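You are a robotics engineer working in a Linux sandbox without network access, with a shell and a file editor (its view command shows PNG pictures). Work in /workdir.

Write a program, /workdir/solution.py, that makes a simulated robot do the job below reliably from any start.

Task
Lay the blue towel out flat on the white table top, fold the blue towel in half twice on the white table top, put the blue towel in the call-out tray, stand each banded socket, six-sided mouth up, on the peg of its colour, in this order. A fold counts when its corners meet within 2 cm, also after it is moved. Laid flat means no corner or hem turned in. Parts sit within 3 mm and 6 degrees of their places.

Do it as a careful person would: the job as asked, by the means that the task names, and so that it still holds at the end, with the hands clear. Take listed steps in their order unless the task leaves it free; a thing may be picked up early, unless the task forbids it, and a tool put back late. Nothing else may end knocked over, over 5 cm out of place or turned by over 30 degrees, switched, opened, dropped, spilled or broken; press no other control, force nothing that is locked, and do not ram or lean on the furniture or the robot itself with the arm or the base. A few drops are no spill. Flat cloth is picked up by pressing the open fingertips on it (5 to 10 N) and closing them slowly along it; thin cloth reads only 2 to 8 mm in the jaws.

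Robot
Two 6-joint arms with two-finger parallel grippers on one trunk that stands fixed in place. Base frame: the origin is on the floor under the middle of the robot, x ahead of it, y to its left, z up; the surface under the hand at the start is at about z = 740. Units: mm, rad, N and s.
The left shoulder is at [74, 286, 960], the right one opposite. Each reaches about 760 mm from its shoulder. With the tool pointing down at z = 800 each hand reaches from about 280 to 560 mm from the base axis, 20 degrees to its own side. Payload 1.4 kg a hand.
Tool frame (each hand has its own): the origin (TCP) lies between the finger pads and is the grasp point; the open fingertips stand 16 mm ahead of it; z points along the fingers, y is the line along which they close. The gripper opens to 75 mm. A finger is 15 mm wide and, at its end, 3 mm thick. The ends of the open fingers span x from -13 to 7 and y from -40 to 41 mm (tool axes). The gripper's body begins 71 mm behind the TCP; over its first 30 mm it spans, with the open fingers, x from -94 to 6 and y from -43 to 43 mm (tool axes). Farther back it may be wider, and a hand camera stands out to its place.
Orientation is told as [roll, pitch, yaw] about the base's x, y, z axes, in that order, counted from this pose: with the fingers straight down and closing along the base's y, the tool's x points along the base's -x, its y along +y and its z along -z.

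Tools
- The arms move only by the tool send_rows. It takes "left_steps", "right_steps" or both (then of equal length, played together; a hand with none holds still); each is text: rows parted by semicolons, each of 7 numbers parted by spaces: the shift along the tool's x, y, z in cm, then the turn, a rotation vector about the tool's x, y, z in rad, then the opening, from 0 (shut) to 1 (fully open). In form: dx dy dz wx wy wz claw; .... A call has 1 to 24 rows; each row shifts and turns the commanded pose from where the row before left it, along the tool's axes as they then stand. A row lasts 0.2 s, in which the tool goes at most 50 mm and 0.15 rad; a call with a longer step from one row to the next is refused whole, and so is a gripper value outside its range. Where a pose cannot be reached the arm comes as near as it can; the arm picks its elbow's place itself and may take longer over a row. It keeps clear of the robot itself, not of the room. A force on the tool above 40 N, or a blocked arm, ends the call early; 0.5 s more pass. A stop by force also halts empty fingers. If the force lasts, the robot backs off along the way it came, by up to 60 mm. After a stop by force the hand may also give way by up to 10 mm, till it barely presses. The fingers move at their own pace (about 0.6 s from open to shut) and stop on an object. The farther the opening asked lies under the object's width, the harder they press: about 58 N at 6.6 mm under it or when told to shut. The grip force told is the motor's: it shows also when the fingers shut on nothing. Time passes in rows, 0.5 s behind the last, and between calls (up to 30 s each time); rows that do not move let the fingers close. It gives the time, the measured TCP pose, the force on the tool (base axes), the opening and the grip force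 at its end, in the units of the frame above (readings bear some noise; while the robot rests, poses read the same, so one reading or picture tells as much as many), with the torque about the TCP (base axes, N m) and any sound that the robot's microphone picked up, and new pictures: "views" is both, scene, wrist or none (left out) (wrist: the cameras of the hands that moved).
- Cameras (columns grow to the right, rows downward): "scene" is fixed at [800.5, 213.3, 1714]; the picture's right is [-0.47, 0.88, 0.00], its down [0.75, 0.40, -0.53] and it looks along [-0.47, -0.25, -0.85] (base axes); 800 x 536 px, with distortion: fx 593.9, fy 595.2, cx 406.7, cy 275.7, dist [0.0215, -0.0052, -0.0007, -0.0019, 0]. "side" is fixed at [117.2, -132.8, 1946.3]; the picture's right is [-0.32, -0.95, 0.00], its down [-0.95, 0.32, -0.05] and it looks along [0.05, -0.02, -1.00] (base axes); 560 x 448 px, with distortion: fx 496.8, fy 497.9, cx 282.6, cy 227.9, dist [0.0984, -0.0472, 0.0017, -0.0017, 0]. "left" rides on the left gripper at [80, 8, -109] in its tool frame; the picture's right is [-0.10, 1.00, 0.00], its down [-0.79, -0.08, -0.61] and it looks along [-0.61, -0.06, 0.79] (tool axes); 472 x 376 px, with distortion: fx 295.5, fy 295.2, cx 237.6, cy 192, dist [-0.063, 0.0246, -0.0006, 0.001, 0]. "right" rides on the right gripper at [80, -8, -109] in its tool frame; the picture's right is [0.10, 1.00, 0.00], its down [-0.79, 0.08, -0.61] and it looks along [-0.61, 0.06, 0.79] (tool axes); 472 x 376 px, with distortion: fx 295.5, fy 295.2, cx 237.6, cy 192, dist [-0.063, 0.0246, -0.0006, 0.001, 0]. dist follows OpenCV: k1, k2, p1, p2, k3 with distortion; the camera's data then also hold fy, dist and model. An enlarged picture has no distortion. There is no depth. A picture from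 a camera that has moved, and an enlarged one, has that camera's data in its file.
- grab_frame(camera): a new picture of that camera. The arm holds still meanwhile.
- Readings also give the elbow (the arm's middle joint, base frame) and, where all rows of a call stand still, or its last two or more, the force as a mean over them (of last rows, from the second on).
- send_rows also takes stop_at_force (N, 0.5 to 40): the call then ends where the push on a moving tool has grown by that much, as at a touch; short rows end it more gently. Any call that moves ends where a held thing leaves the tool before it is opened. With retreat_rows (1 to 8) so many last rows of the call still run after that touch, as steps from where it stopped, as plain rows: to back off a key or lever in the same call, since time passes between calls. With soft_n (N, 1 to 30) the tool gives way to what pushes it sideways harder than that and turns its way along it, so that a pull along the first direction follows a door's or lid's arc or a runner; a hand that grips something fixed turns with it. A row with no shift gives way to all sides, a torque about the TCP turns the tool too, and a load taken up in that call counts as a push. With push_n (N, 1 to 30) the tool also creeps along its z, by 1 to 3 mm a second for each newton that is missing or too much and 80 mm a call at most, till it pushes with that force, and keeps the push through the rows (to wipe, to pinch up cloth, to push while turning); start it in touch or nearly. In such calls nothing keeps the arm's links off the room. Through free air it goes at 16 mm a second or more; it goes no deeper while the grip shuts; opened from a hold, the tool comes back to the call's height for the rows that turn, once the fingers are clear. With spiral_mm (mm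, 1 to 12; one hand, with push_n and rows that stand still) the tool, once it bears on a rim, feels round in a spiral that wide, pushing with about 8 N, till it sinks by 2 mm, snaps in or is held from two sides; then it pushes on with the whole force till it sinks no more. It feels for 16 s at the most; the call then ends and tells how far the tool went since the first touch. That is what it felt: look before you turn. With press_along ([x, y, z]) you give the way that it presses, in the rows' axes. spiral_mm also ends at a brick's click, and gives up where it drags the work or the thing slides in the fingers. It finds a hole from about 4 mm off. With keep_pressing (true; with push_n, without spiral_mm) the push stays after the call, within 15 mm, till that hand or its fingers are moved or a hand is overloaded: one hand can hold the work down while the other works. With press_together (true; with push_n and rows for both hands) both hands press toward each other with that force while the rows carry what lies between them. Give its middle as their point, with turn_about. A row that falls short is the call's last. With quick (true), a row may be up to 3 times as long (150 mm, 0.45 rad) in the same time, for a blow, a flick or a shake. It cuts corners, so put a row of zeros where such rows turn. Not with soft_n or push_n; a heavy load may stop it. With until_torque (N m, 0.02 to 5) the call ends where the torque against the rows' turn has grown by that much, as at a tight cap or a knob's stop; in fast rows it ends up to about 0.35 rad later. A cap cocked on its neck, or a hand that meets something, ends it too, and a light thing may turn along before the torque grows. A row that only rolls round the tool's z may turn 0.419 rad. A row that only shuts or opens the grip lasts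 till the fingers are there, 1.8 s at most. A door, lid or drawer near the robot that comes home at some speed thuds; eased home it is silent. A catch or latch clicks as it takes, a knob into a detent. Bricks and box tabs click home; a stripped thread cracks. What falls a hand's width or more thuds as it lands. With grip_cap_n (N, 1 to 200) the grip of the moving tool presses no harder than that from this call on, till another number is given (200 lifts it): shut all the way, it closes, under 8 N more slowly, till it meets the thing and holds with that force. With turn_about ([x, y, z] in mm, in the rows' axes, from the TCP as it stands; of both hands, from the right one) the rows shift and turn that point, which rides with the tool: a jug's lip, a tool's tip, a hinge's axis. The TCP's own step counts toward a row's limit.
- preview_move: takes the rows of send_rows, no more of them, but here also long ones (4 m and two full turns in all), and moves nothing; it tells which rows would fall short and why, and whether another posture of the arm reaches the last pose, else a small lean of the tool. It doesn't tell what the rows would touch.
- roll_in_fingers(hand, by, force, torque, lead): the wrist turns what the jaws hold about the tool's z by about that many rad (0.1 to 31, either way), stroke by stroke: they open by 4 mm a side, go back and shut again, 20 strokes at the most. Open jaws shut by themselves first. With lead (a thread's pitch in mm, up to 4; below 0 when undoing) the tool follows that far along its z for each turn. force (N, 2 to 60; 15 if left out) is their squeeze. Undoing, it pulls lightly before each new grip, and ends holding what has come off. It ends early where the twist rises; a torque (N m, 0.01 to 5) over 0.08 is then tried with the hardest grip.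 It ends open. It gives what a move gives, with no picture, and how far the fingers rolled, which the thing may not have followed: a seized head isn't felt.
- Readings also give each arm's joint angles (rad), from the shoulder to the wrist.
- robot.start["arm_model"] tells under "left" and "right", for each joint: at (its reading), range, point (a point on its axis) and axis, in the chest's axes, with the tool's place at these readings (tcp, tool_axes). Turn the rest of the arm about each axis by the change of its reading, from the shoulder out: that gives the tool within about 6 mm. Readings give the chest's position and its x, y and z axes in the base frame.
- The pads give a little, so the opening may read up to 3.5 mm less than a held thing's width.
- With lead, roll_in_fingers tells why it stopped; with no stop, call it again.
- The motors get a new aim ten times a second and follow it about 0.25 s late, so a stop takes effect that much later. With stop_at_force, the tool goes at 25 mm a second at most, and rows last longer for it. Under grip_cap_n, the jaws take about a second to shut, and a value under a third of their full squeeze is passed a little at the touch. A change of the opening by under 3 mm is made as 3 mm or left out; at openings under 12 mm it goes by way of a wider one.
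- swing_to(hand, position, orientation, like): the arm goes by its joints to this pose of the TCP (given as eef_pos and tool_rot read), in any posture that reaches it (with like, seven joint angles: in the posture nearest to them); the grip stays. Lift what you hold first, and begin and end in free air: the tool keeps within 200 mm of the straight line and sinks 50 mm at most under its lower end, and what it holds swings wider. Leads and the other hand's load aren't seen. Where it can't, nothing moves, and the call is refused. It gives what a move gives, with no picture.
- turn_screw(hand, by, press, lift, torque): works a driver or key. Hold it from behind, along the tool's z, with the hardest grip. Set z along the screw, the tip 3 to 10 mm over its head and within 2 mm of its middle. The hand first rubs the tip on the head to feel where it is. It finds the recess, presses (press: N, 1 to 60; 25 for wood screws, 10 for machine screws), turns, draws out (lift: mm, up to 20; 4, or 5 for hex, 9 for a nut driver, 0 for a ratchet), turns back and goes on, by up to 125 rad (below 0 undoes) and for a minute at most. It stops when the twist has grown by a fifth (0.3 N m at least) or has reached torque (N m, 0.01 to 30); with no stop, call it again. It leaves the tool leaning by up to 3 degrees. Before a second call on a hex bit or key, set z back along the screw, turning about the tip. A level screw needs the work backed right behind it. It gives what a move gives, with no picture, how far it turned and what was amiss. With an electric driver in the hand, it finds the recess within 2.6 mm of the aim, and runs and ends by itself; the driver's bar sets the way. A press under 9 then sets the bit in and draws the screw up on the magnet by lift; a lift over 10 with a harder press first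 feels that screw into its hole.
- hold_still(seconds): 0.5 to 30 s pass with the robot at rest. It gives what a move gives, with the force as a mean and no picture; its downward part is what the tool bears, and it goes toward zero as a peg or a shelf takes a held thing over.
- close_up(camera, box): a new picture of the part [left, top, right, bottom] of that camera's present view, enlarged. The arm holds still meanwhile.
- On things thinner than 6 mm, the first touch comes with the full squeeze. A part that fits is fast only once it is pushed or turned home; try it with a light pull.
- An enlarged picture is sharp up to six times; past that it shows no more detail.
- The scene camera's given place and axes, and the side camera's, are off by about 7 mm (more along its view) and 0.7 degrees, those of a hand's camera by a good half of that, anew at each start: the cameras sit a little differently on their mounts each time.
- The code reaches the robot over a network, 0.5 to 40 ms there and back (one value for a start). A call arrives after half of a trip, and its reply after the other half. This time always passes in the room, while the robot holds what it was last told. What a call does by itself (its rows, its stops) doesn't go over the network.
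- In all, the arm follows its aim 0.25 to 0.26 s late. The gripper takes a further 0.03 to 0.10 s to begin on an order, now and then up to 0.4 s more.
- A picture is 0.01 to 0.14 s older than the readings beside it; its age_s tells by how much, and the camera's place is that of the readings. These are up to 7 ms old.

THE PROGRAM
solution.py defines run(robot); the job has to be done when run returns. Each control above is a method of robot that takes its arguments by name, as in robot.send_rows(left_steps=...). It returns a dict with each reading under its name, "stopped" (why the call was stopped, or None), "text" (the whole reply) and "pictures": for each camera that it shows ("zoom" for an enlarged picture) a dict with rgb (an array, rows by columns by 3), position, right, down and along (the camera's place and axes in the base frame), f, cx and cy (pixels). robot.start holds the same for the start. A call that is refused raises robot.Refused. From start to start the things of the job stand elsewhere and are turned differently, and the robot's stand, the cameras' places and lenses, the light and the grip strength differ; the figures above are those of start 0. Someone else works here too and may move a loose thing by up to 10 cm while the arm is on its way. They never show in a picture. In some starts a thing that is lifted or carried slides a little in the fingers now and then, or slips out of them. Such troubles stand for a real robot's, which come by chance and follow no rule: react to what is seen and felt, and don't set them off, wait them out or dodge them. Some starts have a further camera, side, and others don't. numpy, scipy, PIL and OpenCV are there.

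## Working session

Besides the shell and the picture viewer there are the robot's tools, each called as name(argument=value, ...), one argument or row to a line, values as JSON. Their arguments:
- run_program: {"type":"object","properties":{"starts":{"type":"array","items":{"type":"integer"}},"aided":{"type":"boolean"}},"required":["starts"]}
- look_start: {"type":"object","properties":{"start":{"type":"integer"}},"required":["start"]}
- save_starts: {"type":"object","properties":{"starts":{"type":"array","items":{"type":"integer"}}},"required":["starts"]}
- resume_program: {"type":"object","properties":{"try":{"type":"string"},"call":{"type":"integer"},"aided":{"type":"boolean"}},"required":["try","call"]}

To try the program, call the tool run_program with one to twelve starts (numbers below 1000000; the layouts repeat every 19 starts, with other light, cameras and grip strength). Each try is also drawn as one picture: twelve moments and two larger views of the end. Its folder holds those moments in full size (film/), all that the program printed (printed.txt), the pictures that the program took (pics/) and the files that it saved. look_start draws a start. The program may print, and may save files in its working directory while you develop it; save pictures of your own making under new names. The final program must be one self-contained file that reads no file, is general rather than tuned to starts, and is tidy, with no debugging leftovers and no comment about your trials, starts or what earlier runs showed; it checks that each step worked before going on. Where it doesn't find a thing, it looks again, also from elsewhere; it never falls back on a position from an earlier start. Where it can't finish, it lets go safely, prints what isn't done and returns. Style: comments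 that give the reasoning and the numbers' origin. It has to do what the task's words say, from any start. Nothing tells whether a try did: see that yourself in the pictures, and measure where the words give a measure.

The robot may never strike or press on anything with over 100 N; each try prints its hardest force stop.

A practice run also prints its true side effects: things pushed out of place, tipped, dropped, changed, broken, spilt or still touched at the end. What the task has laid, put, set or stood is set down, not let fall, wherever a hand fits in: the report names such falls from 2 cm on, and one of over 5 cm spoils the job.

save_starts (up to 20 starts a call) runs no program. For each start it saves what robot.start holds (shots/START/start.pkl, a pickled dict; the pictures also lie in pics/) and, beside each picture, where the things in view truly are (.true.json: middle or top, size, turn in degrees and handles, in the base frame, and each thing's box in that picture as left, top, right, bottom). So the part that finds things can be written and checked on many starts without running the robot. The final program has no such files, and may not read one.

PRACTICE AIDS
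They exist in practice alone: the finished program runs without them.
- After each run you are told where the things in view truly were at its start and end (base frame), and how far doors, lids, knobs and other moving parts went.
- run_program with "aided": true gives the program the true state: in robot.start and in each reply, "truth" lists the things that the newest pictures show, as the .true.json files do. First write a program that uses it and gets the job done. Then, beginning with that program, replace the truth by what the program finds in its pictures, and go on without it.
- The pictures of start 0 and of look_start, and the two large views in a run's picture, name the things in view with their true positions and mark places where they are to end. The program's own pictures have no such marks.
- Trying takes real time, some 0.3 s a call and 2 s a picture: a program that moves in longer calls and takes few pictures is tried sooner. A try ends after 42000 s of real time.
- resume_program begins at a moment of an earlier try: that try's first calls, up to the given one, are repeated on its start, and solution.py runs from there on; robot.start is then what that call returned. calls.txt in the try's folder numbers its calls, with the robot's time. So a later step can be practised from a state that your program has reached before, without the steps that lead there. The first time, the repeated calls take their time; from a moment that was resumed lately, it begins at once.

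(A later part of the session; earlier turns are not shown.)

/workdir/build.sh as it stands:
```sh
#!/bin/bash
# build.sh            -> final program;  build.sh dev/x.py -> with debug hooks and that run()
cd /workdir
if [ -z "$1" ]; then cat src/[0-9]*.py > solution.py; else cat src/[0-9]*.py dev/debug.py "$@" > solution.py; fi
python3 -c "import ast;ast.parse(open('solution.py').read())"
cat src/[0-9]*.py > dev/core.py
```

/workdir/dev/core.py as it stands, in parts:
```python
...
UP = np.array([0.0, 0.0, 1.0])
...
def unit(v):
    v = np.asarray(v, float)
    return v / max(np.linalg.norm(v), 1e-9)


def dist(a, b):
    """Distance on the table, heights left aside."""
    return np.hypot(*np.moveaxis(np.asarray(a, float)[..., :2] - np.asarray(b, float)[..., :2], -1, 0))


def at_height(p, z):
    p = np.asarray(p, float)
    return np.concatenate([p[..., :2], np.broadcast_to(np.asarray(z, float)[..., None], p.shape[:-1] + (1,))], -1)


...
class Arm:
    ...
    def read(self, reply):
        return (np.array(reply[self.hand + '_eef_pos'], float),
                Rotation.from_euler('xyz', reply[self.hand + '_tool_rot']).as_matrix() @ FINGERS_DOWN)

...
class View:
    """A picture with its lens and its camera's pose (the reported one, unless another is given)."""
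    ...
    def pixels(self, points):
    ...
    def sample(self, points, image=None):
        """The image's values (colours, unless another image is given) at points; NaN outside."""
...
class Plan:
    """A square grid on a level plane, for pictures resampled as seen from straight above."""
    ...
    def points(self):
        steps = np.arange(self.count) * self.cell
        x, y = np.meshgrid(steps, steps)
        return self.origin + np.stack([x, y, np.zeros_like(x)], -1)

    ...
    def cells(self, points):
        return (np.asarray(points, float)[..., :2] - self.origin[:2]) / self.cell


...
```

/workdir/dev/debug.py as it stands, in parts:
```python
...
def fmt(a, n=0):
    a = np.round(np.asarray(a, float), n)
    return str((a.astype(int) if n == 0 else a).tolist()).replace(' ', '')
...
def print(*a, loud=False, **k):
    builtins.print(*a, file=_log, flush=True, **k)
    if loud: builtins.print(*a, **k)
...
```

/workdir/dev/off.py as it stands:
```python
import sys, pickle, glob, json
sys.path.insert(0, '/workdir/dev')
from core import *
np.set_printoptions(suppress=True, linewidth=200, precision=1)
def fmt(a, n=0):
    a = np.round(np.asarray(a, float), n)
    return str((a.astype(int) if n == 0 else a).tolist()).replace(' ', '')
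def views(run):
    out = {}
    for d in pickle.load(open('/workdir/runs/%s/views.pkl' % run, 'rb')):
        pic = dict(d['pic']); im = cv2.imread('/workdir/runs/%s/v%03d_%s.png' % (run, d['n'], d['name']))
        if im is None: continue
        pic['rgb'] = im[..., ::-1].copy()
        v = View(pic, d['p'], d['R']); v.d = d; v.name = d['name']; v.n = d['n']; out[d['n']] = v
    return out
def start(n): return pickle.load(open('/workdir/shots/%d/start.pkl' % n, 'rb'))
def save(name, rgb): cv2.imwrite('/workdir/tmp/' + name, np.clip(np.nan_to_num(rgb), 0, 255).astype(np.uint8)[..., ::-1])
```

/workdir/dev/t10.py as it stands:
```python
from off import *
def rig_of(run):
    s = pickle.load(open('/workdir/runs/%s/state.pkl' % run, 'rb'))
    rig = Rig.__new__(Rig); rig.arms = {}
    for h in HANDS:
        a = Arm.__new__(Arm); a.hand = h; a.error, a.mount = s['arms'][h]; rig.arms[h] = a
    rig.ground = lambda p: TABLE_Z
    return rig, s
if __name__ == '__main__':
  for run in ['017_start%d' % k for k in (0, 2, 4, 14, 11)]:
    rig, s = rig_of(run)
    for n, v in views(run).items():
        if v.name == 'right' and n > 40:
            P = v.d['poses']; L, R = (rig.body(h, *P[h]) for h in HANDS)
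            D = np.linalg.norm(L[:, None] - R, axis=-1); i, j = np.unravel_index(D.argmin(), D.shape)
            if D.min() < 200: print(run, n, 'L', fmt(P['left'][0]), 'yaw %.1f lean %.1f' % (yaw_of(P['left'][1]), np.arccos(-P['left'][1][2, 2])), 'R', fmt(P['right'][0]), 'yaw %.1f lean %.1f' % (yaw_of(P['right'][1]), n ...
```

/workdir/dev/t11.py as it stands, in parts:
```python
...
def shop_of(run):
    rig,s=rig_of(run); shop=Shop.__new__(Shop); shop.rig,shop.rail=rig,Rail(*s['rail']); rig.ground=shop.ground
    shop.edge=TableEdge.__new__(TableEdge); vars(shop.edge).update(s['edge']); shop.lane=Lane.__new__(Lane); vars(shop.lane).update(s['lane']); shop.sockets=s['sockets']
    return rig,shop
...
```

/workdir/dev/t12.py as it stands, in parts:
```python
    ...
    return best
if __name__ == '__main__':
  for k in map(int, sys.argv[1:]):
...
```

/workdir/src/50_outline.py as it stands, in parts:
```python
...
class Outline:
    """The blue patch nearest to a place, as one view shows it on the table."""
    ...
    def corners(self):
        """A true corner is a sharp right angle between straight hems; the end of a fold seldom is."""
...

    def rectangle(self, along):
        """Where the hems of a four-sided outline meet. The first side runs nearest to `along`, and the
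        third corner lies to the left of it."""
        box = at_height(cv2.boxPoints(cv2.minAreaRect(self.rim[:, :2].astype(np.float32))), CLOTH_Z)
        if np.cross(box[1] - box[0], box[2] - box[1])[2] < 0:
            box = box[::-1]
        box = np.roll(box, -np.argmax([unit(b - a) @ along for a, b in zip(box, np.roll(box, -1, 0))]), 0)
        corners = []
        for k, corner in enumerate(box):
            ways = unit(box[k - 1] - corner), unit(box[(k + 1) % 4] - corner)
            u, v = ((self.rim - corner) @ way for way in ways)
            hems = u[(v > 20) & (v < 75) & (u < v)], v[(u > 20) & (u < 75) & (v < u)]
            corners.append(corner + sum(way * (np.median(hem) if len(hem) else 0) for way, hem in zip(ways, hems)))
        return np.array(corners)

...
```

resume_program(
  try="054_start12",
  call=159,
  aided=true,
)

```text
start 12: the program crashed; ended at 314 s after 7 calls; force stops 0; side effects: none; picture: runs/057_start12/film.png
truly, at the start (base frame, mm): blue towel middle [446.0, -2.0, 765.0], its own corners [[441.0, 145.0, 741.0], [458.0, 29.0, 741.0], [435.0, -140.0, 743.0], [379.0, 11.0, 741.0]], 20% lying open; white table top top [500.0, -170.0, 740.0], turned 90.0 degrees; call-out tray top [479.0, 380.0, 744.0], turned -90.0 degrees; red banded socket middle [198.0, 245.0, 755.0], turned -116.0 degrees; blue banded socket middle [268.0, 368.0, 755.0], turned 98.0 degrees; green banded socket middle [260.0, 501.0, 755.0], turned -94.0 degrees; yellow banded socket middle [227.0, 341.0, 755.0], turned -7.0 degrees; purple banded socket middle [256.0, 294.0, 755.0], turned -161.0 degrees; orange banded socket middle [275.0, 412.0, 755.0], turned 100.0 degrees; white banded socket middle [226.0, 136.0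, 755.0], turned -1.0 degrees; black banded socket middle [210.0, 528.0, 755.0], turned 87.0 degrees; pink banded socket middle [220.0, 445.0, 755.0], turned -68.0 degrees; call-out tray middle [445.0, 380.0, 754.0], turned -90.0 degrees
truly, at the end (base frame, mm): blue towel middle [347.0, -208.0, 742.0], its own corners [[215.0, 8.0, 741.0], [477.0, -15.0, 741.0], [480.0, -432.0, 742.0], [186.0, -410.0, 741.0]], 94% lying open; white table top top [500.0, -170.0, 740.0], turned 90.0 degrees; call-out tray top [479.0, 380.0, 744.0], turned -90.0 degrees; red banded socket middle [198.0, 245.0, 755.0], turned -116.0 degrees; blue banded socket middle [268.0, 368.0, 755.0], turned 98.0 degrees; green banded socket middle [260.0, 501.0, 755.0], turned -94.0 degrees; yellow banded socket middle [227.0, 341.0, 755.0], turned -7.0 degrees; purple banded socket middle [256.0, 294.0, 755.0], turned -161.0 degrees; orange banded socket middle [275.0, 412.0, 755.0], turned 100.0 degrees; white banded socket middle [226.0, 136.0, 755.0], turned -1.0 degrees; black banded socket middle [210.0, 528.0, 755.0], turned 87.0 degrees; pink banded socket middle [220.0, 445.0, 755.0], turned -68.0 degrees; guide plate middle [276.0, 725.0, 748.0], turned -90.0 degrees; folded orange t-shirt middle [388.0, -734.0, 749.0], turned -91.0 degrees; rocker arm middle [254.0, 803.0, 745.0], turned -90.0 degrees; rocker arm middle [254.0, 855.0, 745.0], turned -90.0 degrees
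EXP {'run': '054_start12', 'call': 159, 'wipes': [('right', [(42, 383), (0, 410)], 2), ('left', [(40, 2), (-5, -15)], 2)]}
RES wiped flat None 0.93 top 760.0 near 418 far 417 left 263 right 297 [[19,-6,0],[282,13,0],[-7,411,-1],[289,430,1]]
Traceback (most recent call last):
  File "solution.py", line 1707, in run
    wipe(t, hand, [lane.place(*p) for p in pts], force, q.get('o', 0.0))
    ~~~~^^^^^^^^^^^^^^^^^^^^^^^^^^^^^^^^^^^^^^^^^^^^^^^^^^^^^^^^^^^^^^^^
  File "solution.py", line 1694, in wipe
    R = best[1]; rig.jaws[hand] = opening
        ~~~~^^^
TypeError: 'NoneType' object is not subscriptable
```

resume_program(
  try="054_start12",
  call=159,
  aided=true,
)

```text
start 12: the program crashed; ended at 314 s after 7 calls; force stops 0; side effects: none; picture: runs/058_start12/film.png
truly, at the start (base frame, mm): blue towel middle [446.0, -2.0, 765.0], its own corners [[441.0, 145.0, 741.0], [458.0, 29.0, 741.0], [435.0, -140.0, 743.0], [379.0, 11.0, 741.0]], 20% lying open; white table top top [500.0, -170.0, 740.0], turned 90.0 degrees; call-out tray top [479.0, 380.0, 744.0], turned -90.0 degrees; red banded socket middle [198.0, 245.0, 755.0], turned -116.0 degrees; blue banded socket middle [268.0, 368.0, 755.0], turned 98.0 degrees; green banded socket middle [260.0, 501.0, 755.0], turned -94.0 degrees; yellow banded socket middle [227.0, 341.0, 755.0], turned -7.0 degrees; purple banded socket middle [256.0, 294.0, 755.0], turned -161.0 degrees; orange banded socket middle [275.0, 412.0, 755.0], turned 100.0 degrees; white banded socket middle [226.0, 136.0, 755.0], turned -1.0 degrees; black banded socket middle [210.0, 528.0, 755.0], turned 87.0 degrees; pink banded socket middle [220.0, 445.0, 755.0], turned -68.0 degrees; call-out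 tray middle [445.0, 380.0, 754.0], turned -90.0 degrees
truly, at the end (base frame, mm): blue towel middle [343.0, -210.0, 742.0], its own corners [[215.0, 8.0, 741.0], [478.0, -20.0, 741.0], [469.0, -437.0, 742.0], [176.0, -402.0, 741.0]], 92% lying open; white table top top [500.0, -170.0, 740.0], turned 90.0 degrees; call-out tray top [479.0, 380.0, 744.0], turned -90.0 degrees; red banded socket middle [198.0, 245.0, 755.0], turned -116.0 degrees; blue banded socket middle [268.0, 368.0, 755.0], turned 98.0 degrees; green banded socket middle [260.0, 501.0, 755.0], turned -94.0 degrees; yellow banded socket middle [227.0, 341.0, 755.0], turned -7.0 degrees; purple banded socket middle [256.0, 294.0, 755.0], turned -161.0 degrees; orange banded socket middle [275.0, 412.0, 755.0], turned 100.0 degrees; white banded socket middle [226.0, 136.0, 755.0], turned -1.0 degrees; black banded socket middle [210.0, 528.0, 755.0], turned 87.0 degrees; pink banded socket middle [220.0, 445.0, 755.0], turned -68.0 degrees; guide plate middle [276.0, 725.0, 748.0], turned -90.0 degrees; folded orange t-shirt middle [388.0, -734.0, 749.0], turned -91.0 degrees; rocker arm middle [254.0, 803.0, 745.0], turned -90.0 degrees; rocker arm middle [254.0, 855.0, 745.0], turned -90.0 degrees
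EXP {'run': '054_start12', 'call': 159, 'wipes': [('right', [(42, 383), (0, 410)], 4), ('left', [(40, 2), (-5, -15)], 4)], 'o': 12}
RES wiped flat None 0.92 top 762.0 near 409 far 417 left 263 right 297 [[20,-7,0],[283,18,0],[-17,400,-1],[278,435,1]]
Traceback (most recent call last):
  File "solution.py", line 1707, in run
    wipe(t, hand, [lane.place(*p) for p in pts], force, q.get('o', 0.0))
    ~~~~^^^^^^^^^^^^^^^^^^^^^^^^^^^^^^^^^^^^^^^^^^^^^^^^^^^^^^^^^^^^^^^^
  File "solution.py", line 1694, in wipe
    R = best[1]; rig.jaws[hand] = opening
        ~~~~^^^
TypeError: 'NoneType' object is not subscriptable
```

```bash
cd /workdir/dev && for r in 057 058; do grep -E '^  #' ../runs/${r}_start12/log.txt | cut -c1-120 | sed -n '4,7p;11,14p'; done; python3 tops.py -c3 054_start12:e 057_start12:e 058_start12:e
```

```text
  #163 t312 r8 r [237,-383,740] F[0,0,2] o0.0 g46 
  #164 t313 r5 r [193,-402,740] F[1,1,4] o0.0 g46 
  #166 t314 r3 r [193,-408,795] F[2,-1,-2] o0.0 g46 
  #163 t312 r8 r [235,-379,739] F[1,-2,2] o12.1 g0 
  #164 t313 r5 r [190,-394,739] F[2,2,6] o12.0 g0 
  #166 t314 r3 r [193,-404,789] F[2,-2,-2] o12.1 g0 
```

View /workdir/tmp/a.png

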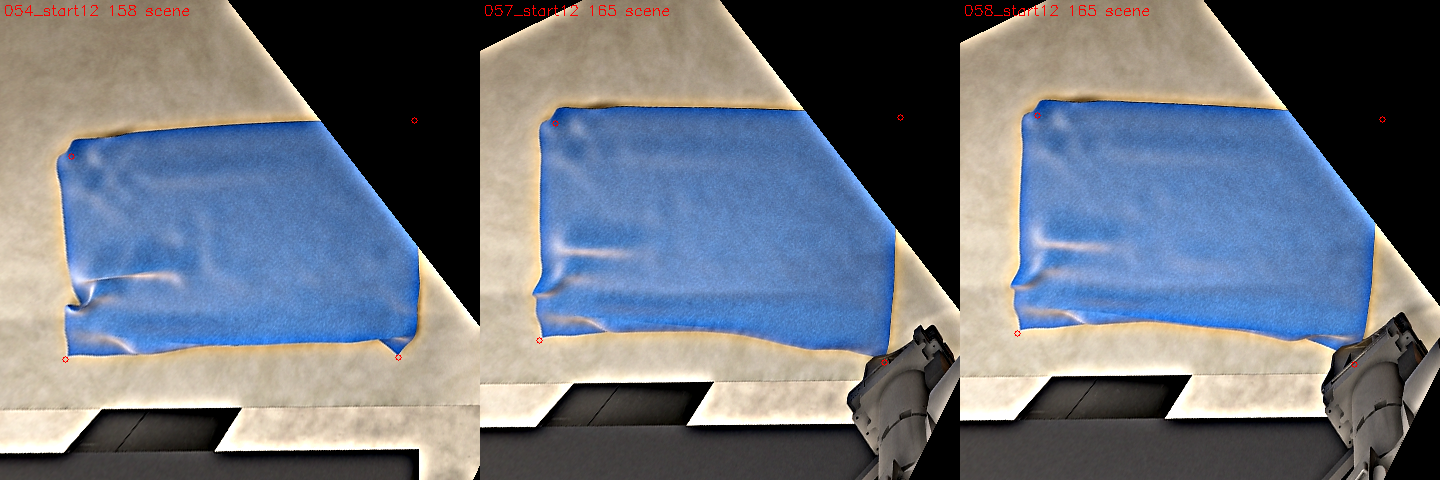

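```bash
cd /workdir; cd dev; for r in 017_start0 017_start2 017_start3 017_start4 017_start5 017_start11 017_start14 017_start17 051_start3 051_start5 051_start7 051_start11 051_start12 051_start14 051_start17 051_start18; do echo -n "$r: "; grep -E '^(span|survey)' ../runs/$r/log.txt | awk '/^span/{printf "s%d ", $2} /^survey/{printf "#%d ", $3}' | cut -c1-210; echo; done
```

```text
017_start0: #32 s430 #62 #84 s461 #114 s250 #132 #154 s432 #192 s232 #210 #232 

017_start2: #32 s394 #64 #86 #100 s325 #142 s401 #161 s421 #188 s426 #215 

017_start3: #36 s352 #79 s373 #98 #105 #112 #119 s355 #146 s436 #177 s391 #196 s317 #223 

017_start4: #32 s456 #63 s249 s251 #85 #107 s436 #146 #168 s460 #201 #223 

017_start5: #36 s354 #79 s362 #101 #126 s380 #156 s405 #174 s414 #200 

017_start11: #32 s381 #70 s347 #90 s426 #117 s421 #143 s429 #170 s415 #204 

017_start14: #32 s458 #62 s248 #80 #102 s472 #134 s237 #152 #174 s455 #207 s247 #225 #247 

017_start17: #33 s410 #65 s396 #86 s416 #113 s418 #140 s393 #168 s421 #202 

051_start3: #36 s253 #79 #86 #113 #140 #166 #194 #222 s360 #255 s264 #274 #281 

051_start5: #36 s328 #70 s343 #90 s332 #115 s371 #139 s381 #162 s341 #191 s413 #223 s199 #242 #249 s414 #280 s199 #299 #309 

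051_start7: #36 s311 #70 s329 #90 s443 #124 s183 #151 s411 #174 s376 #215 s179 #234 s412 #257 

051_start11: #32 s466 #64 s353 #85 #98 s319 #134 #141 s371 #174 s353 #196 s374 #220 s399 #246 s379 #269 

051_start12: #32 s437 #65 s207 #86 s396 #108 s378 #132 s390 #157 s389 #181 s388 #203 s393 #227 s378 #258 #265 

051_start14: #32 #58 s336 #105 s227 #135 s435 #176 s386 #197 s387 #222 s391 #245 s390 #269 

051_start17: #33 s307 #80 s367 #100 #107 #114 s389 #146 s396 #173 #180 #187 #194 #201 #208 #215 #222 #229 #236 #243 #250 #257 #264 #271 #278 #285 #292 #299 #306 #313 #320 #327 #334 #341 #348 #355 #362 #369 #376 #383 #390 #3

051_start18: #32 #39 s520 #74 s379 #102 s404 #126 s396 #150 s400 #174 s387 #196 s405 #220 s459 #264 s267 #285 #297 
```

```bash
cd /workdir/dev && cat > t17.py <<'EOF'
from off import *
CASES = [('017_start0', 62), ('017_start0', 114), ('017_start0', 192), ('017_start2', 64), ('017_start4', 63), ('017_start4', 146), ('017_start4', 201), ('017_start14', 62), ('017_start14', 134), ('017_start14', 207), ('017_start17', 65), ('017_start3', 177),
 ('051_start5', 223), ('051_start5', 280), ('051_start7', 124), ('051_start11', 64), ('051_start12', 65), ('051_start14', 176), ('051_start18', 74), ('051_start18', 264)]
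def case(run, n):
    vs = pickle.load(open('/workdir/runs/%s/views.pkl' % run, 'rb')); out = []
    for d in vs:
        if n - 1 <= d['n'] <= n and d['name'] in ('scene', 'side'):
            v = View(dict(d['pic'], rgb=cv2.imread('/workdir/runs/%s/v%03d_%s.png' % (run, d['n'], d['name']))[..., ::-1].copy()), d['p'], d['R']); v.d = d; out.append(v)
    return out
def top(v, centre, half=270, size=380):
    plan = Plan(at_height(centre, 742), half, 2 * half / size)
    im = np.nan_to_num(v.sample(plan.points()))[:size, :size, ::-1]
    return plan, np.clip(im + 2.5 * (im - cv2.GaussianBlur(im, (0, 0), 4)), 0, 255).astype(np.uint8)
def show(tiles, cols=5):
    while len(tiles) % cols: tiles.append(tiles[0] * 0)
    cv2.imwrite('/workdir/tmp/a.png', np.vstack([np.hstack(tiles[i:i + cols]) for i in range(0, len(tiles), cols)]))
def flip(im, text):
    im = np.ascontiguousarray(im[::-1, ::-1].transpose(1, 0, 2)); cv2.putText(im, text, (3, 15), 0, .5, (0, 0, 255)); return im
if __name__ == '__main__':
    tiles = []
    for run, n in CASES:
        v = case(run, n)[0]; A = v.d['poses']['left'][0]
        tiles.append(flip(top(v, A + [110, -230, 0])[1], '%s %d' % (run, n)))
    show(tiles)
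EOF
python3 t17.py
```

```text
(no output)
```

View /workdir/tmp/a.png

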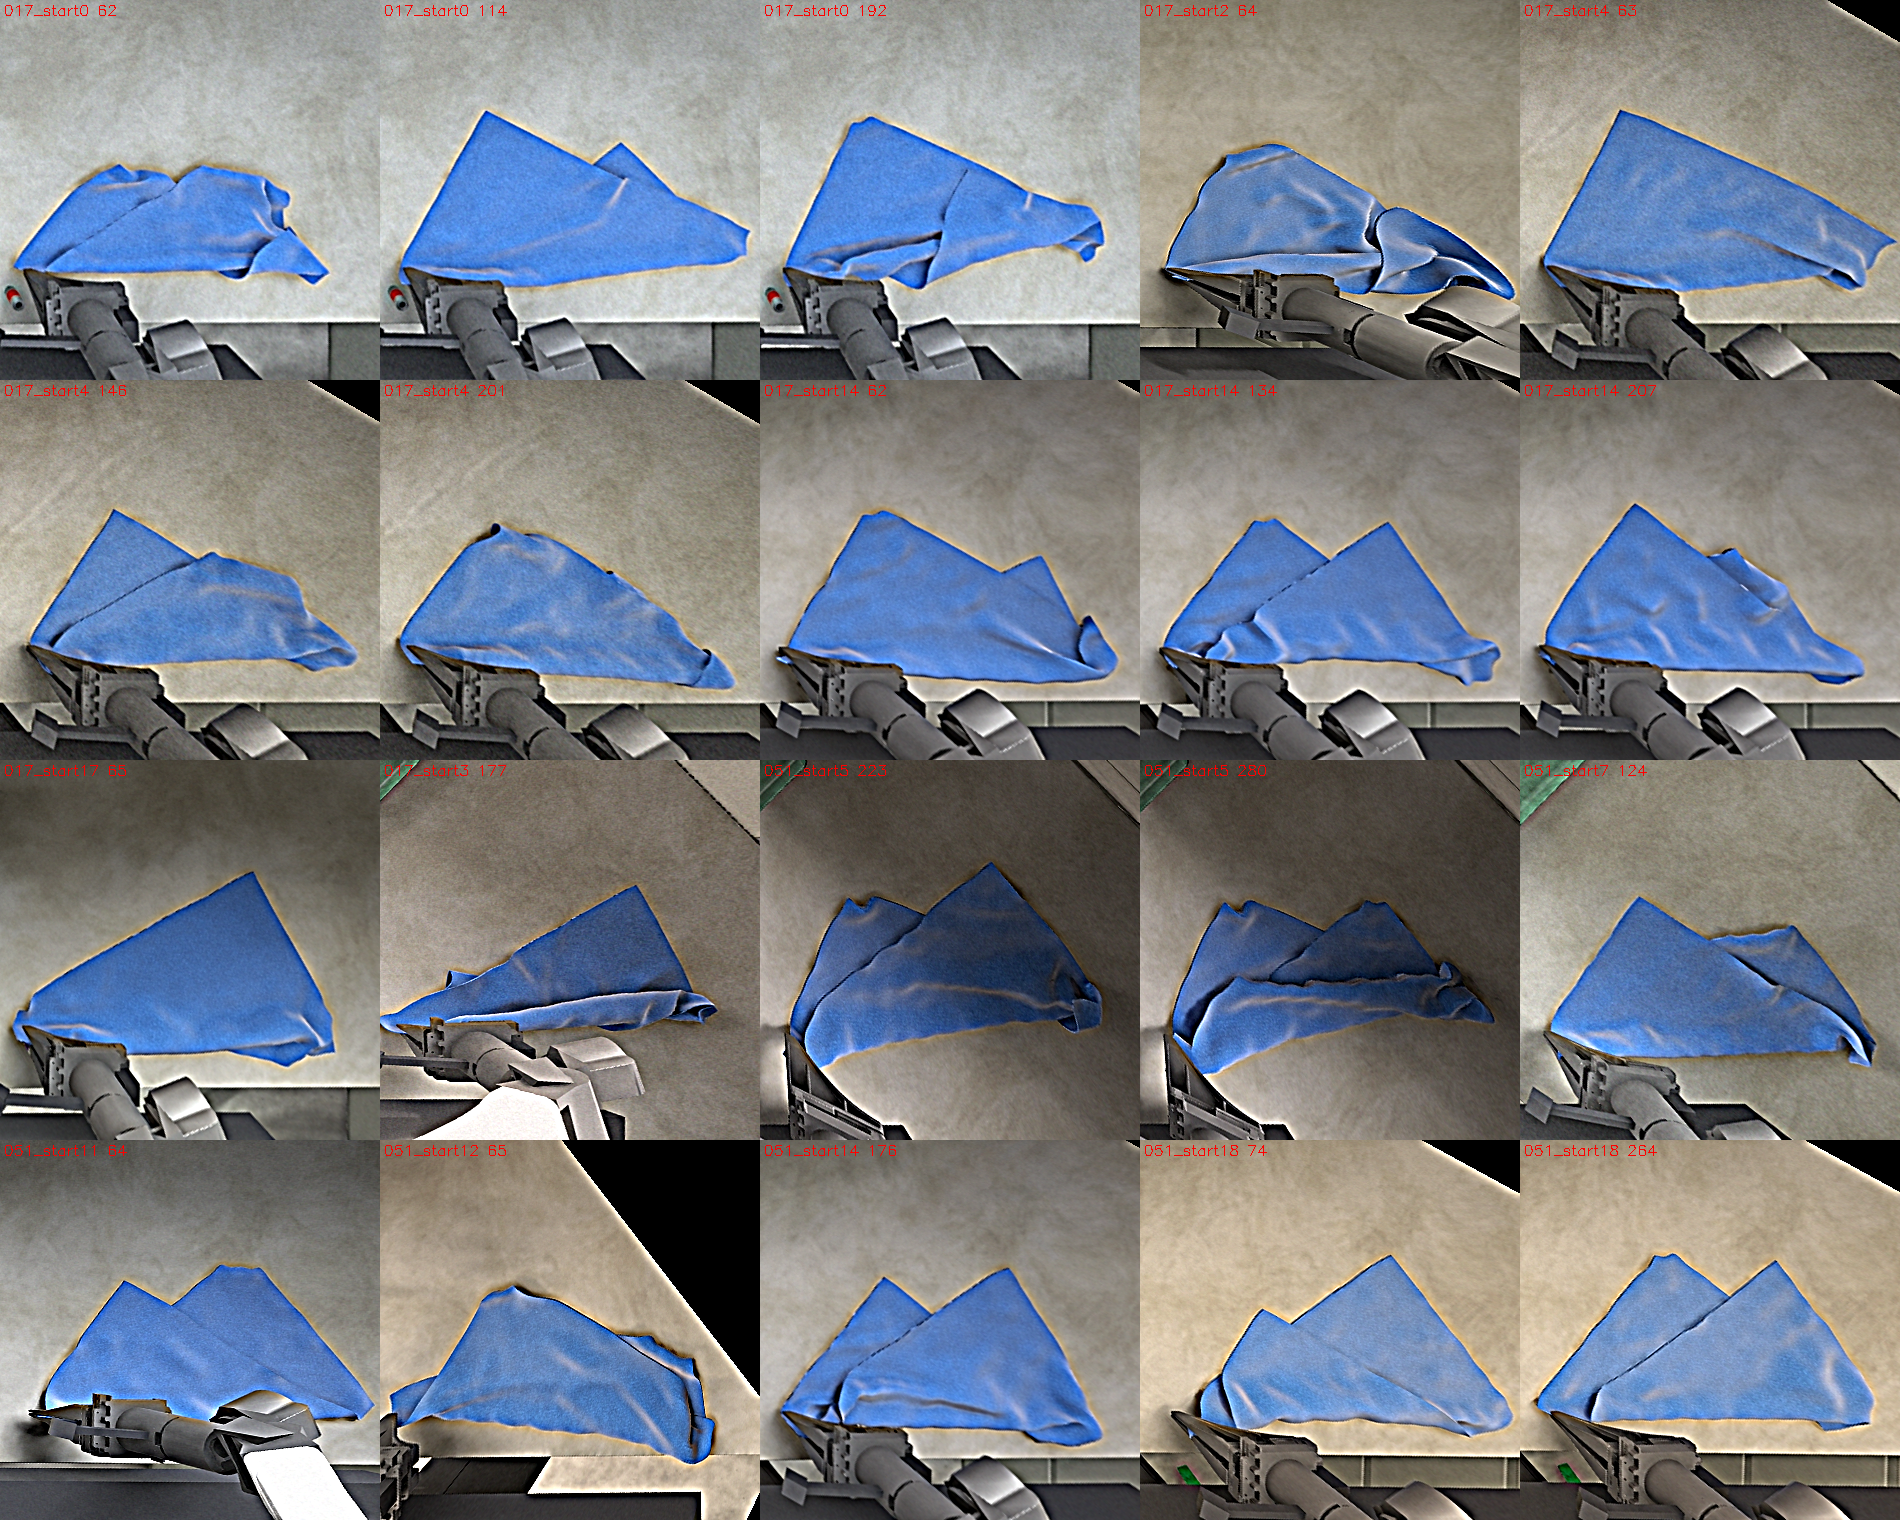

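```bash
cd /workdir
python3 - <<'EOF'
import re
p='/workdir/src/50_outline.py'; s=open(p).read()
s=s.replace('''    def rectangle(self, along):''','''    def hem_evidence(self, corner, held):
        """The share of the way from a corner to a held one along which a hem can be followed.

        A hem shows as the outline, or as a thin dark line where it lies on cloth; under cloth it does not show.
        """
        way = unit(at_height(held - corner, 0))
        along, across = np.arange(0, dist(held, corner) - 110), np.arange(-60.0, 61)  # the grip crumples the rest
        points = corner + along[:, None, None] * way + across[:, None] * np.cross(UP, way)
        light = np.log(10 + np.nan_to_num(self.view.sample(points))[..., 2])
        line = ndimage.gaussian_filter(light, (2.5, 1.5), order=(0, 2))
        depth = self.depth(points)
        line = np.where(depth > 6, line / max(4 * line[depth > 6].std() if (depth > 6).any() else 1, 1e-4), 0) if False else line
        grain = np.median(np.abs(line[depth > 6])) if (depth > 6).any() else 1.0
        shown = np.where(depth > 5, np.clip(line / grain / 3 - 0.7, 0, 1), depth > 0)
        best = np.where(np.abs(across) < 8, 0.0, -np.inf)
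        for row in shown[:len(shown) // 4 * 4].reshape(-1, 4, len(across)).mean(1):  # the path may veer by 2 mm in 4
            best = row + ndimage.grey_dilation(best, structure=-0.12 * np.abs(np.arange(-2, 3)))
        return best.max() / (len(along) // 4)

    def rectangle(self, along):''')
open(p,'w').write(s)
EOF
./build.sh dev/p26.py && cd dev && cat > t18.py <<'EOF'
from t17 import *
MORE = [('051_start3', 255), ('051_start5', 70), ('051_start7', 70), ('051_start11', 174), ('051_start14', 105), ('051_start17', 80), ('017_start3', 79), ('017_start5', 79), ('017_start11', 70), ('017_start3', 146)]
tiles = []
for run, n in CASES + MORE:
    vs = case(run, n)
    if not vs: continue
    A = vs[0].d['poses']['left'][0]; res = []
    plan, im = top(vs[0], A + [110, -230, 0], size=316)
    for v in vs:
        o = Outline(v, A + [110, -230, 0], 400, lambda p: np.zeros(p.shape[:-1], bool))
        cs = [c for c in o.corners() if 320 < dist(c.point, A) < 450 and c.point[0] > A[0] + 70]
        res.append(' '.join('%.0f:%.2f' % (dist(c.point, A), o.hem_evidence(c.point, A)) for c in cs))
        if v is vs[0]:
            for c in cs: cv2.circle(im, tuple(int(x) for x in plan.cells(c.point)), 5, (0, 0, 255), 1)
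    im = flip(im, '%s %d' % (run, n))
    for k, r in enumerate(res): cv2.putText(im, r, (3, 33 + 17 * k), 0, .5, (0, 0, 0))
    tiles.append(im)
show(tiles, 6)
EOF
python3 t18.py
```

```text
Traceback (most recent call last):
  File "/workdir/dev/t18.py", line 11, in <module>
    cs = [c for c in o.corners() if 320 < dist(c.point, A) < 450 and c.point[0] > A[0] + 70]
                     ~~~~~~~~~^^
  File "/workdir/dev/core.py", line 868, in corners
    rim = ndimage.gaussian_filter1d(self.rim, 1.0, axis=0, mode='wrap')
                                    ^^^^^^^^
AttributeError: 'Outline' object has no attribute 'rim'
```

View /workdir/tmp/a.png

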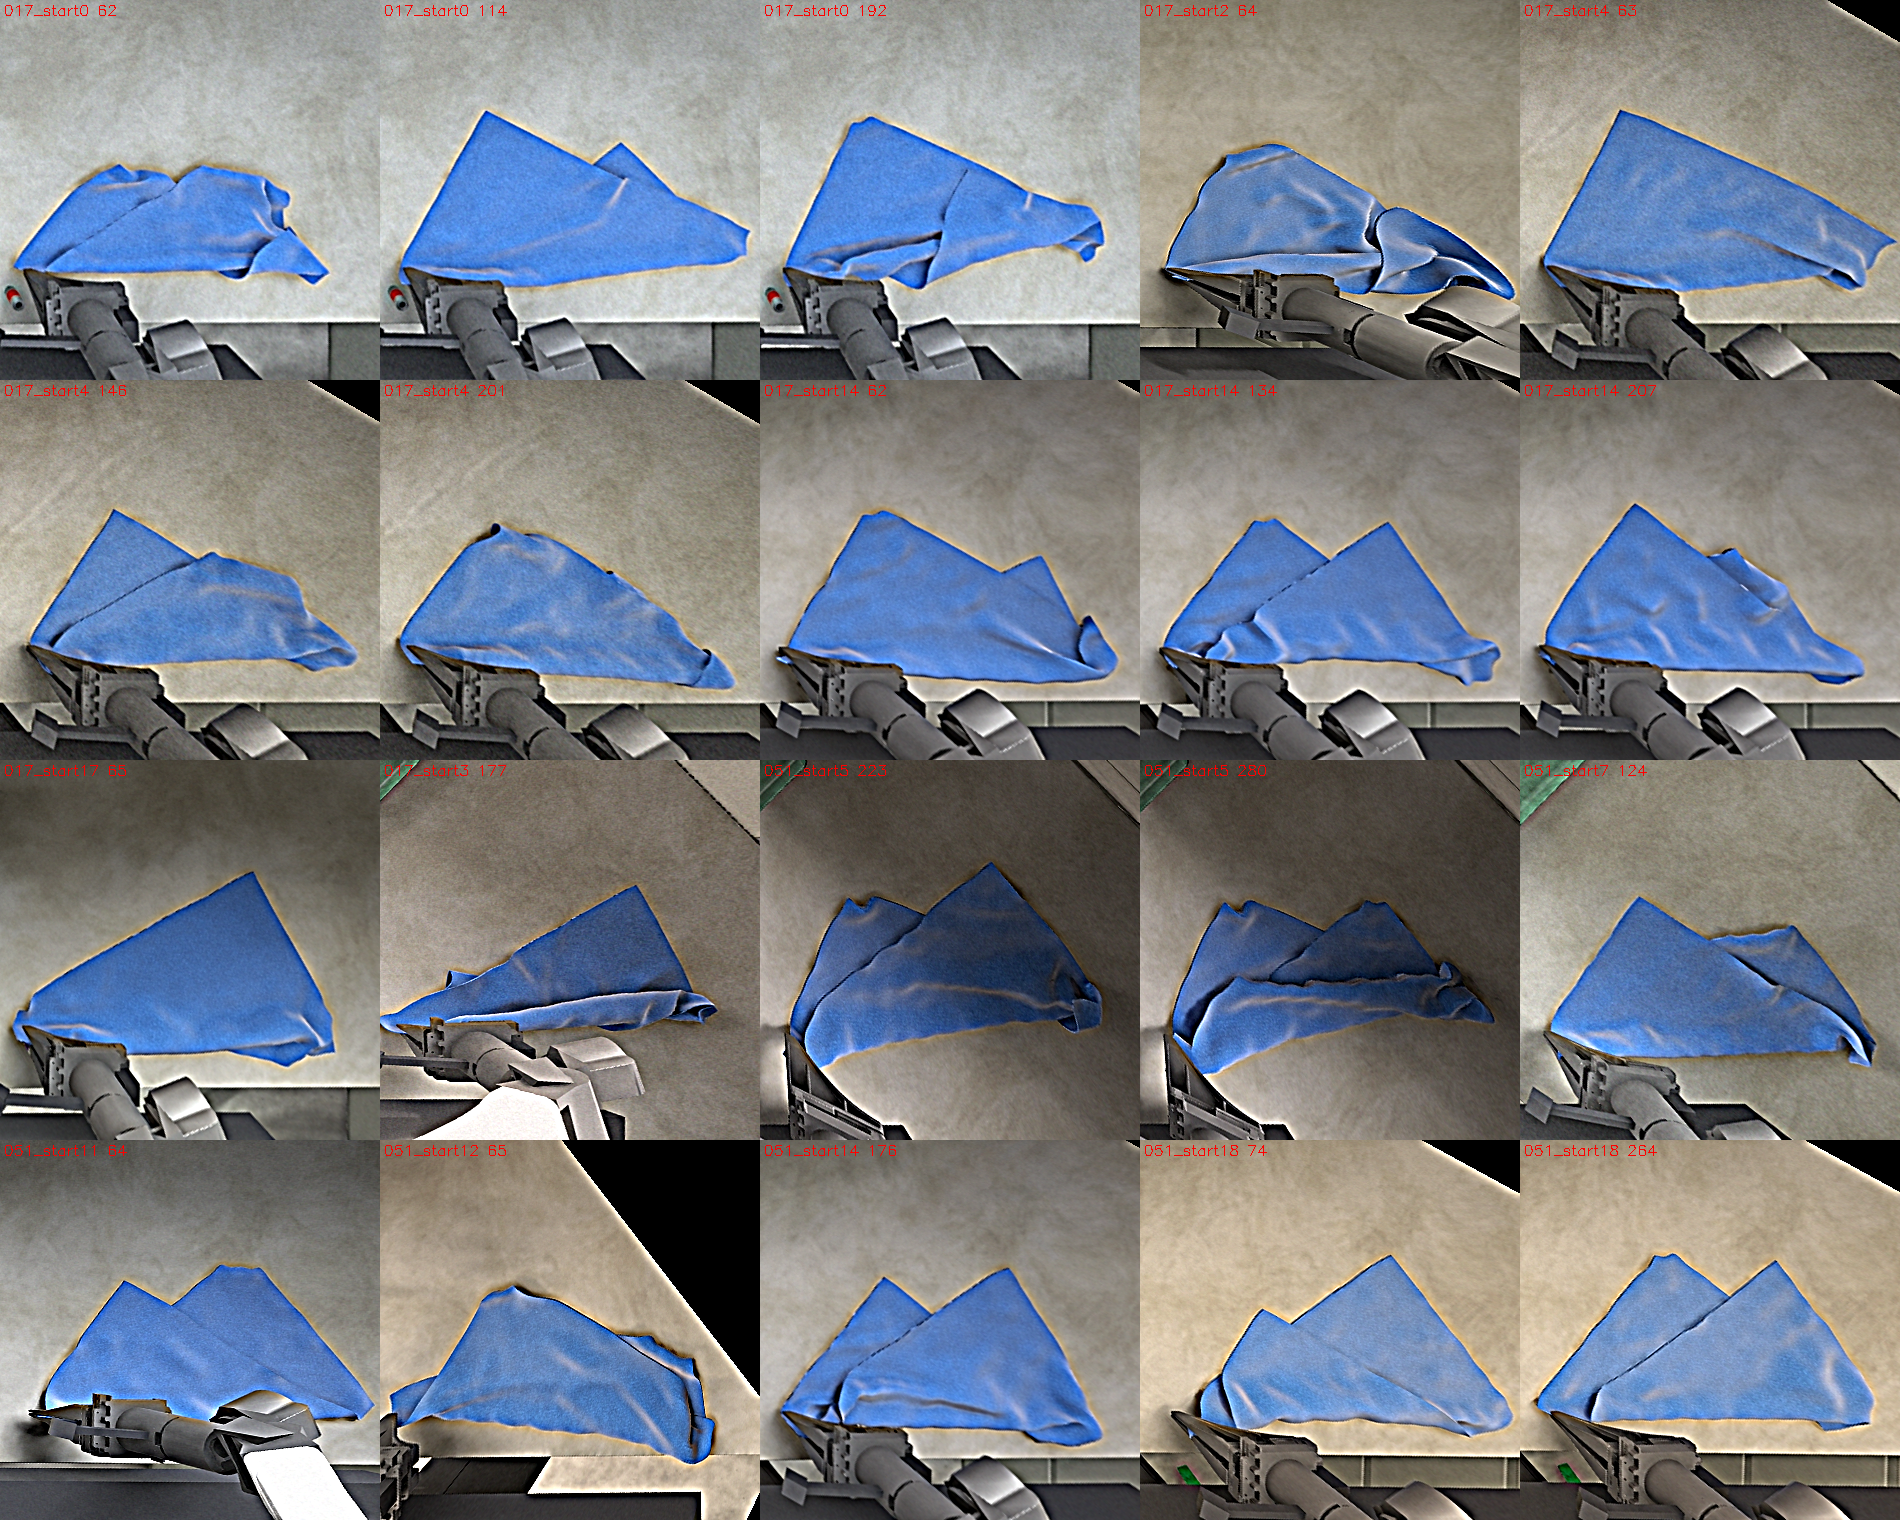

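```bash
cd /workdir/dev && cat > t18.py <<'EOF'
from t17 import *
LABEL = 'BDDDD' 'BDDBD' 'BBBBD' 'DDBDB'
MORE = [('051_start3', 255), ('051_start5', 70), ('051_start7', 70), ('051_start11', 174), ('051_start14', 105), ('051_start17', 80), ('017_start5', 79), ('017_start11', 70)]
for (run, n), lab in zip(CASES + MORE, LABEL + '?' * 10):
    vs = case(run, n)
    if not vs: continue
    A = vs[0].d['poses']['left'][0]; res = []
    for v in vs:
        o = Outline(v, A + [110, -230, 0], 400, lambda p: np.zeros(p.shape[:-1], bool))
        if not o.found: continue
        cs = [c for c in o.corners() if 320 < dist(c.point, A) < 450 and c.point[0] > A[0] + 70]
        res.append(' '.join('%.0f/%.0f:%.2f' % (dist(c.point, A), c.point[0] - A[0], o.hem_evidence(c.point, A)) for c in cs))
    print(lab, run, n, ' | '.join(res))
print([fmt(start(n)['pictures']['scene']['position']) for n in range(19)])
EOF
python3 t18.py
```

```text
B 017_start0 62 388/102:0.37 | 384/108:0.43
D 017_start0 114 351/177:0.24 | 352/174:0.40
D 017_start0 192 440/86:0.66 | 440/88:0.73
D 017_start2 64  | 
D 017_start4 63  | 
B 017_start4 146 394/95:0.65 | 388/99:0.51
D 017_start4 201  | 
D 017_start14 62 384/131:0.26 | 388/130:0.27
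B 017_start14 134 361/178:0.92 | 365/177:0.80
D 017_start14 207 346/88:0.22 | 
B 017_start17 65 389/222:0.95 | 388/221:0.95
B 017_start3 177 382/202:0.98 | 388/203:0.97
B 051_start5 223 372/235:0.99 | 371/229:0.89
B 051_start5 280 337/177:0.83 358/176:0.79 417/84:0.79 | 331/173:0.73 357/170:0.72 416/85:0.92
D 051_start7 124 377/143:0.43 | 380/141:0.43
D 051_start11 64 340/200:0.51 386/195:0.48 | 341/200:0.52 389/194:0.50
D 051_start12 65 357/100:0.19 | 
B 051_start14 176 372/199:0.98 | 373/199:0.88
D 051_start18 74 384/216:0.77 | 385/212:0.77
B 051_start18 264 385/208:0.98 | 386/204:0.62
? 051_start3 255 335/157:0.61 | 337/159:0.59
? 051_start5 70 359/269:0.97 | 357/265:0.92
? 051_start7 70 327/231:0.98 | 328/229:0.99 396/171:0.16
? 051_start11 174 322/151:0.70 | 
? 051_start14 105 351/175:0.75 | 353/175:0.66 368/130:0.27
? 051_start17 80 364/251:0.97 | 363/250:0.96 366/174:0.35
? 017_start5 79  | 
? 017_start11 70  | 347/86:0.77
['[800,213,1714]', '[754,205,1675]', '[576,808,1457]', '[473,456,1683]', '[833,590,1549]', '[1572,470,1882]', '[778,750,1426]', '[981,623,1776]', '[763,-834,1495]', '[774,-412,1700]', '[989,132,1578]', '[453,983,1886]', '[803,-609,1385]', '[756,780,1778]', '[792,541,1586]', '[696,569,1624]', '[572,477,1486]', '[796,170,1627]', '[836,672,1499]']
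```

```bash
cd /workdir && grep -E '^  #1(4[0-9]|5[0-9]) |^lane' runs/051_start5/log.txt | cut -c1-200 | tail -15; grep -m3 -E 'as_seen|fold1' runs/051_start17/log.txt; cat dev/t11.py dev/t14.py; ls runs/051_start17 | grep -E 'v17[0-9]'
```

```text
  #143 t293 r11 r [369,-675,806] F[-4,5,1] o75.0 g0 
  #145 t294 r1 l [340,-298,786] F[-1,2,0] o47.6 g0 | r [371,-686,784] F[4,-4,-1] o47.8 g0 
  #146 t296 r3 l [341,-298,757] F[-4,7,2] o47.6 g0 | r [371,-688,754] F[6,-8,-3] o47.8 g0 
  #147 t296 r1 l [342,-297,746] F[-3,6,1] o47.6 g0 | r [372,-688,749] F[-4,6,2] o47.8 g0 
  #148 t298 r8 l [344,-308,744] F[-2,4,8] o47.6 g0 
  #149 t301 r8 r [371,-687,739] F[4,-4,11] o47.8 g0 
  #150 t304 r10 l [348,-319,743] F[-1,1,10] o24.4 g0 | r [371,-684,738] F[1,-3,10] o23.7 g0 
  #151 t306 r2 l [343,-306,746] F[0,0,1] o2.1 g50 | r [372,-685,756] F[5,-6,-2] o2.3 g50 
  #152 t307 r10 l [342,-305,910] F[0,1,-2] o2.1 g50 | r [371,-685,936] F[-3,5,-3] o2.3 g50 
  #154 t313 r24 l [264,-300,795] F[-1,2,-1] o1.8 g50 | r [302,-678,795] F[4,-8,-1] o2.3 g50 
  #155 t314 r4 l [277,-298,754] F[-3,7,3] o1.8 g50 | r [313,-677,751] F[-1,0,3] o2.3 g50 
  #156 t316 r6 l [278,-303,747] F[0,-2,4] o1.8 g50 | r [313,-675,741] F[1,-2,4] o2.3 g51 
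  #157 t319 r13 l [219,-319,751] F[7,-8,5] o55.2 g0 | r [245,-677,741] F[4,-2,10] o55.9 g0 
  #158 t320 r3 l [222,-308,795] F[3,9,-1] o55.4 g0 | r [241,-677,796] F[0,0,-1] o56.1 g0 
  #159 t326 r24 l [318,450,926] F[4,3,1] o75.0 g0 | r [52,-563,950] F[1,-3,1] o75.0 g0 
fold1 240 {'left': np.float64(0.6000000000000001), 'right': np.float64(0.1)}
as_seen [-5.662,-3.954,-0.003,-0.02] 150 0.53
RES fold1 failed
from t10 import *
import core; core.Q={}; core.fmt=fmt
def shop_of(run):
    rig,s=rig_of(run); shop=Shop.__new__(Shop); shop.rig,shop.rail=rig,Rail(*s['rail']); rig.ground=shop.ground
    shop.edge=TableEdge.__new__(TableEdge); vars(shop.edge).update(s['edge']); shop.lane=Lane.__new__(Lane); vars(shop.lane).update(s['lane']); shop.sockets=s['sockets']
    return rig,shop
if __name__=='__main__':
  for k in (0,2,3,5,11,17):
    rig,shop=shop_of('017_start%d'%k); t=Towel(shop); rail=shop.rail
    c,end,f,R=min(t.packet_places(0),key=lambda c:c[0]); print(k,'lane',fmt(shop.lane.origin),'cost %.0f'%c,fmt(end),fmt(f,2),'yaw %.1f'%yaw_of(R))
    bay,onward=rail.place(BAY_CENTRE),-rail.R[:,1]; hand=min(HANDS,key=lambda hand: dist(SHOULDER[hand],bay)+120*(hand=='left'))
    spot=end+15*f
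    for turn in (np.pi/2,-np.pi/2):
        lean=rig.least_lean(hand,[spot,spot+120*UP],heading(f)+turn)
        if lean is None: print('   ',hand,'none'); continue
        R=aim(heading(onward)+turn,lean); drop,run=170,200; e=bay+90*onward
        way = [(-run, drop + 70, 0), (-run, drop + 20, 0), (75 - run, drop - 24, 0.3), (-40, 45, 0.9), (0, 16, 1)]
        want=[e+s*onward+u*UP for s,u,_ in way]
        poses=[rig.within_reach(hand,w,trailing(R,onward,p[2]*0.5),0.03) for w,p in zip(want,way)]
        print('   ',hand,'turn %.1f lean %.2f'%(turn,lean),'miss',fmt([p[0]-w for p,w in zip(poses,want)]),fmt([np.arccos(-p[1][2,2]) for p in poses],2),fmt([rig.room(hand,*p) for p in poses],2))
from t11 import *
import time
for k in (0,2,3,4,5,11,14,17):
    rig,shop=shop_of('017_start%d'%k); t0=time.time(); t=Towel(shop); poses,f=t.table_way
    aside=toward(yaw_of(poses[-1][1])); c=t.way_into_tray(poses[-1][0]+20*f-40*aside,f)
    print(k,'lane',fmt(shop.lane.origin),'f',fmt(f,2),'yaw %.1f'%heading(aside),'tray',c[1][1],'%.1f lean %.2f'%(c[1][2],c[2]),fmt(c[1][0][0][0]),fmt(c[1][0][-1][0]),fmt([np.arccos(-p[1][2,2]) for p in c[1][0]],2),'%.0fs'%(time.time()-t0))
v172_scene.png
v173_side.png
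v176_left.png
v179_scene.png
```

```bash
cd /workdir/dev && cat t10.py | head -12 && cat > t19.py <<'EOF'
from t11 import *
run = '051_start17'; rig, shop = shop_of(run)
vs = {d['n']: d for d in pickle.load(open('/workdir/runs/%s/views.pkl' % run, 'rb')) if d['n'] in (172, 173, 176)}
V = {n: View(dict(d['pic'], rgb=cv2.imread('/workdir/runs/%s/v%03d_%s.png' % (run, n, d['name']))[..., ::-1].copy()), d['p'], d['R']) for n, d in vs.items()}
o = Outline(V[173], [370, -350, 742], 400, shop.rail.covers); im = V[176].rgb.copy()
for p in V[176].pixels(o.rim[::8]): cv2.circle(im, tuple(int(x) for x in p), 1, (255, 0, 0), -1)
for p in V[176].pixels(vs[176]['corners']): cv2.circle(im, tuple(int(x) for x in p), 3, (0, 255, 0), 1)
save('a.png', cv2.resize(im, None, fx=1.6, fy=1.6)); print(fmt(o.rectangle(shop.lane.side)), fmt(vs[176]['corners']))
EOF
python3 t19.py
```

```text
from off import *
def rig_of(run):
    s = pickle.load(open('/workdir/runs/%s/state.pkl' % run, 'rb'))
    rig = Rig.__new__(Rig); rig.arms = {}
    for h in HANDS:
        a = Arm.__new__(Arm); a.hand = h; a.error, a.mount = s['arms'][h]; rig.arms[h] = a
    rig.ground = lambda p: TABLE_Z
    return rig, s
if __name__ == '__main__':
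  for run in ['017_start%d' % k for k in (0, 2, 4, 14, 11)]:
    rig, s = rig_of(run)
    for n, v in views(run).items():
[[222,-143,742],[233,-572,742],[526,-565,742],[511,-136,742]] [[528,-570,741],[235,-576,741],[220,-146,741],[513,-137,741]]
```

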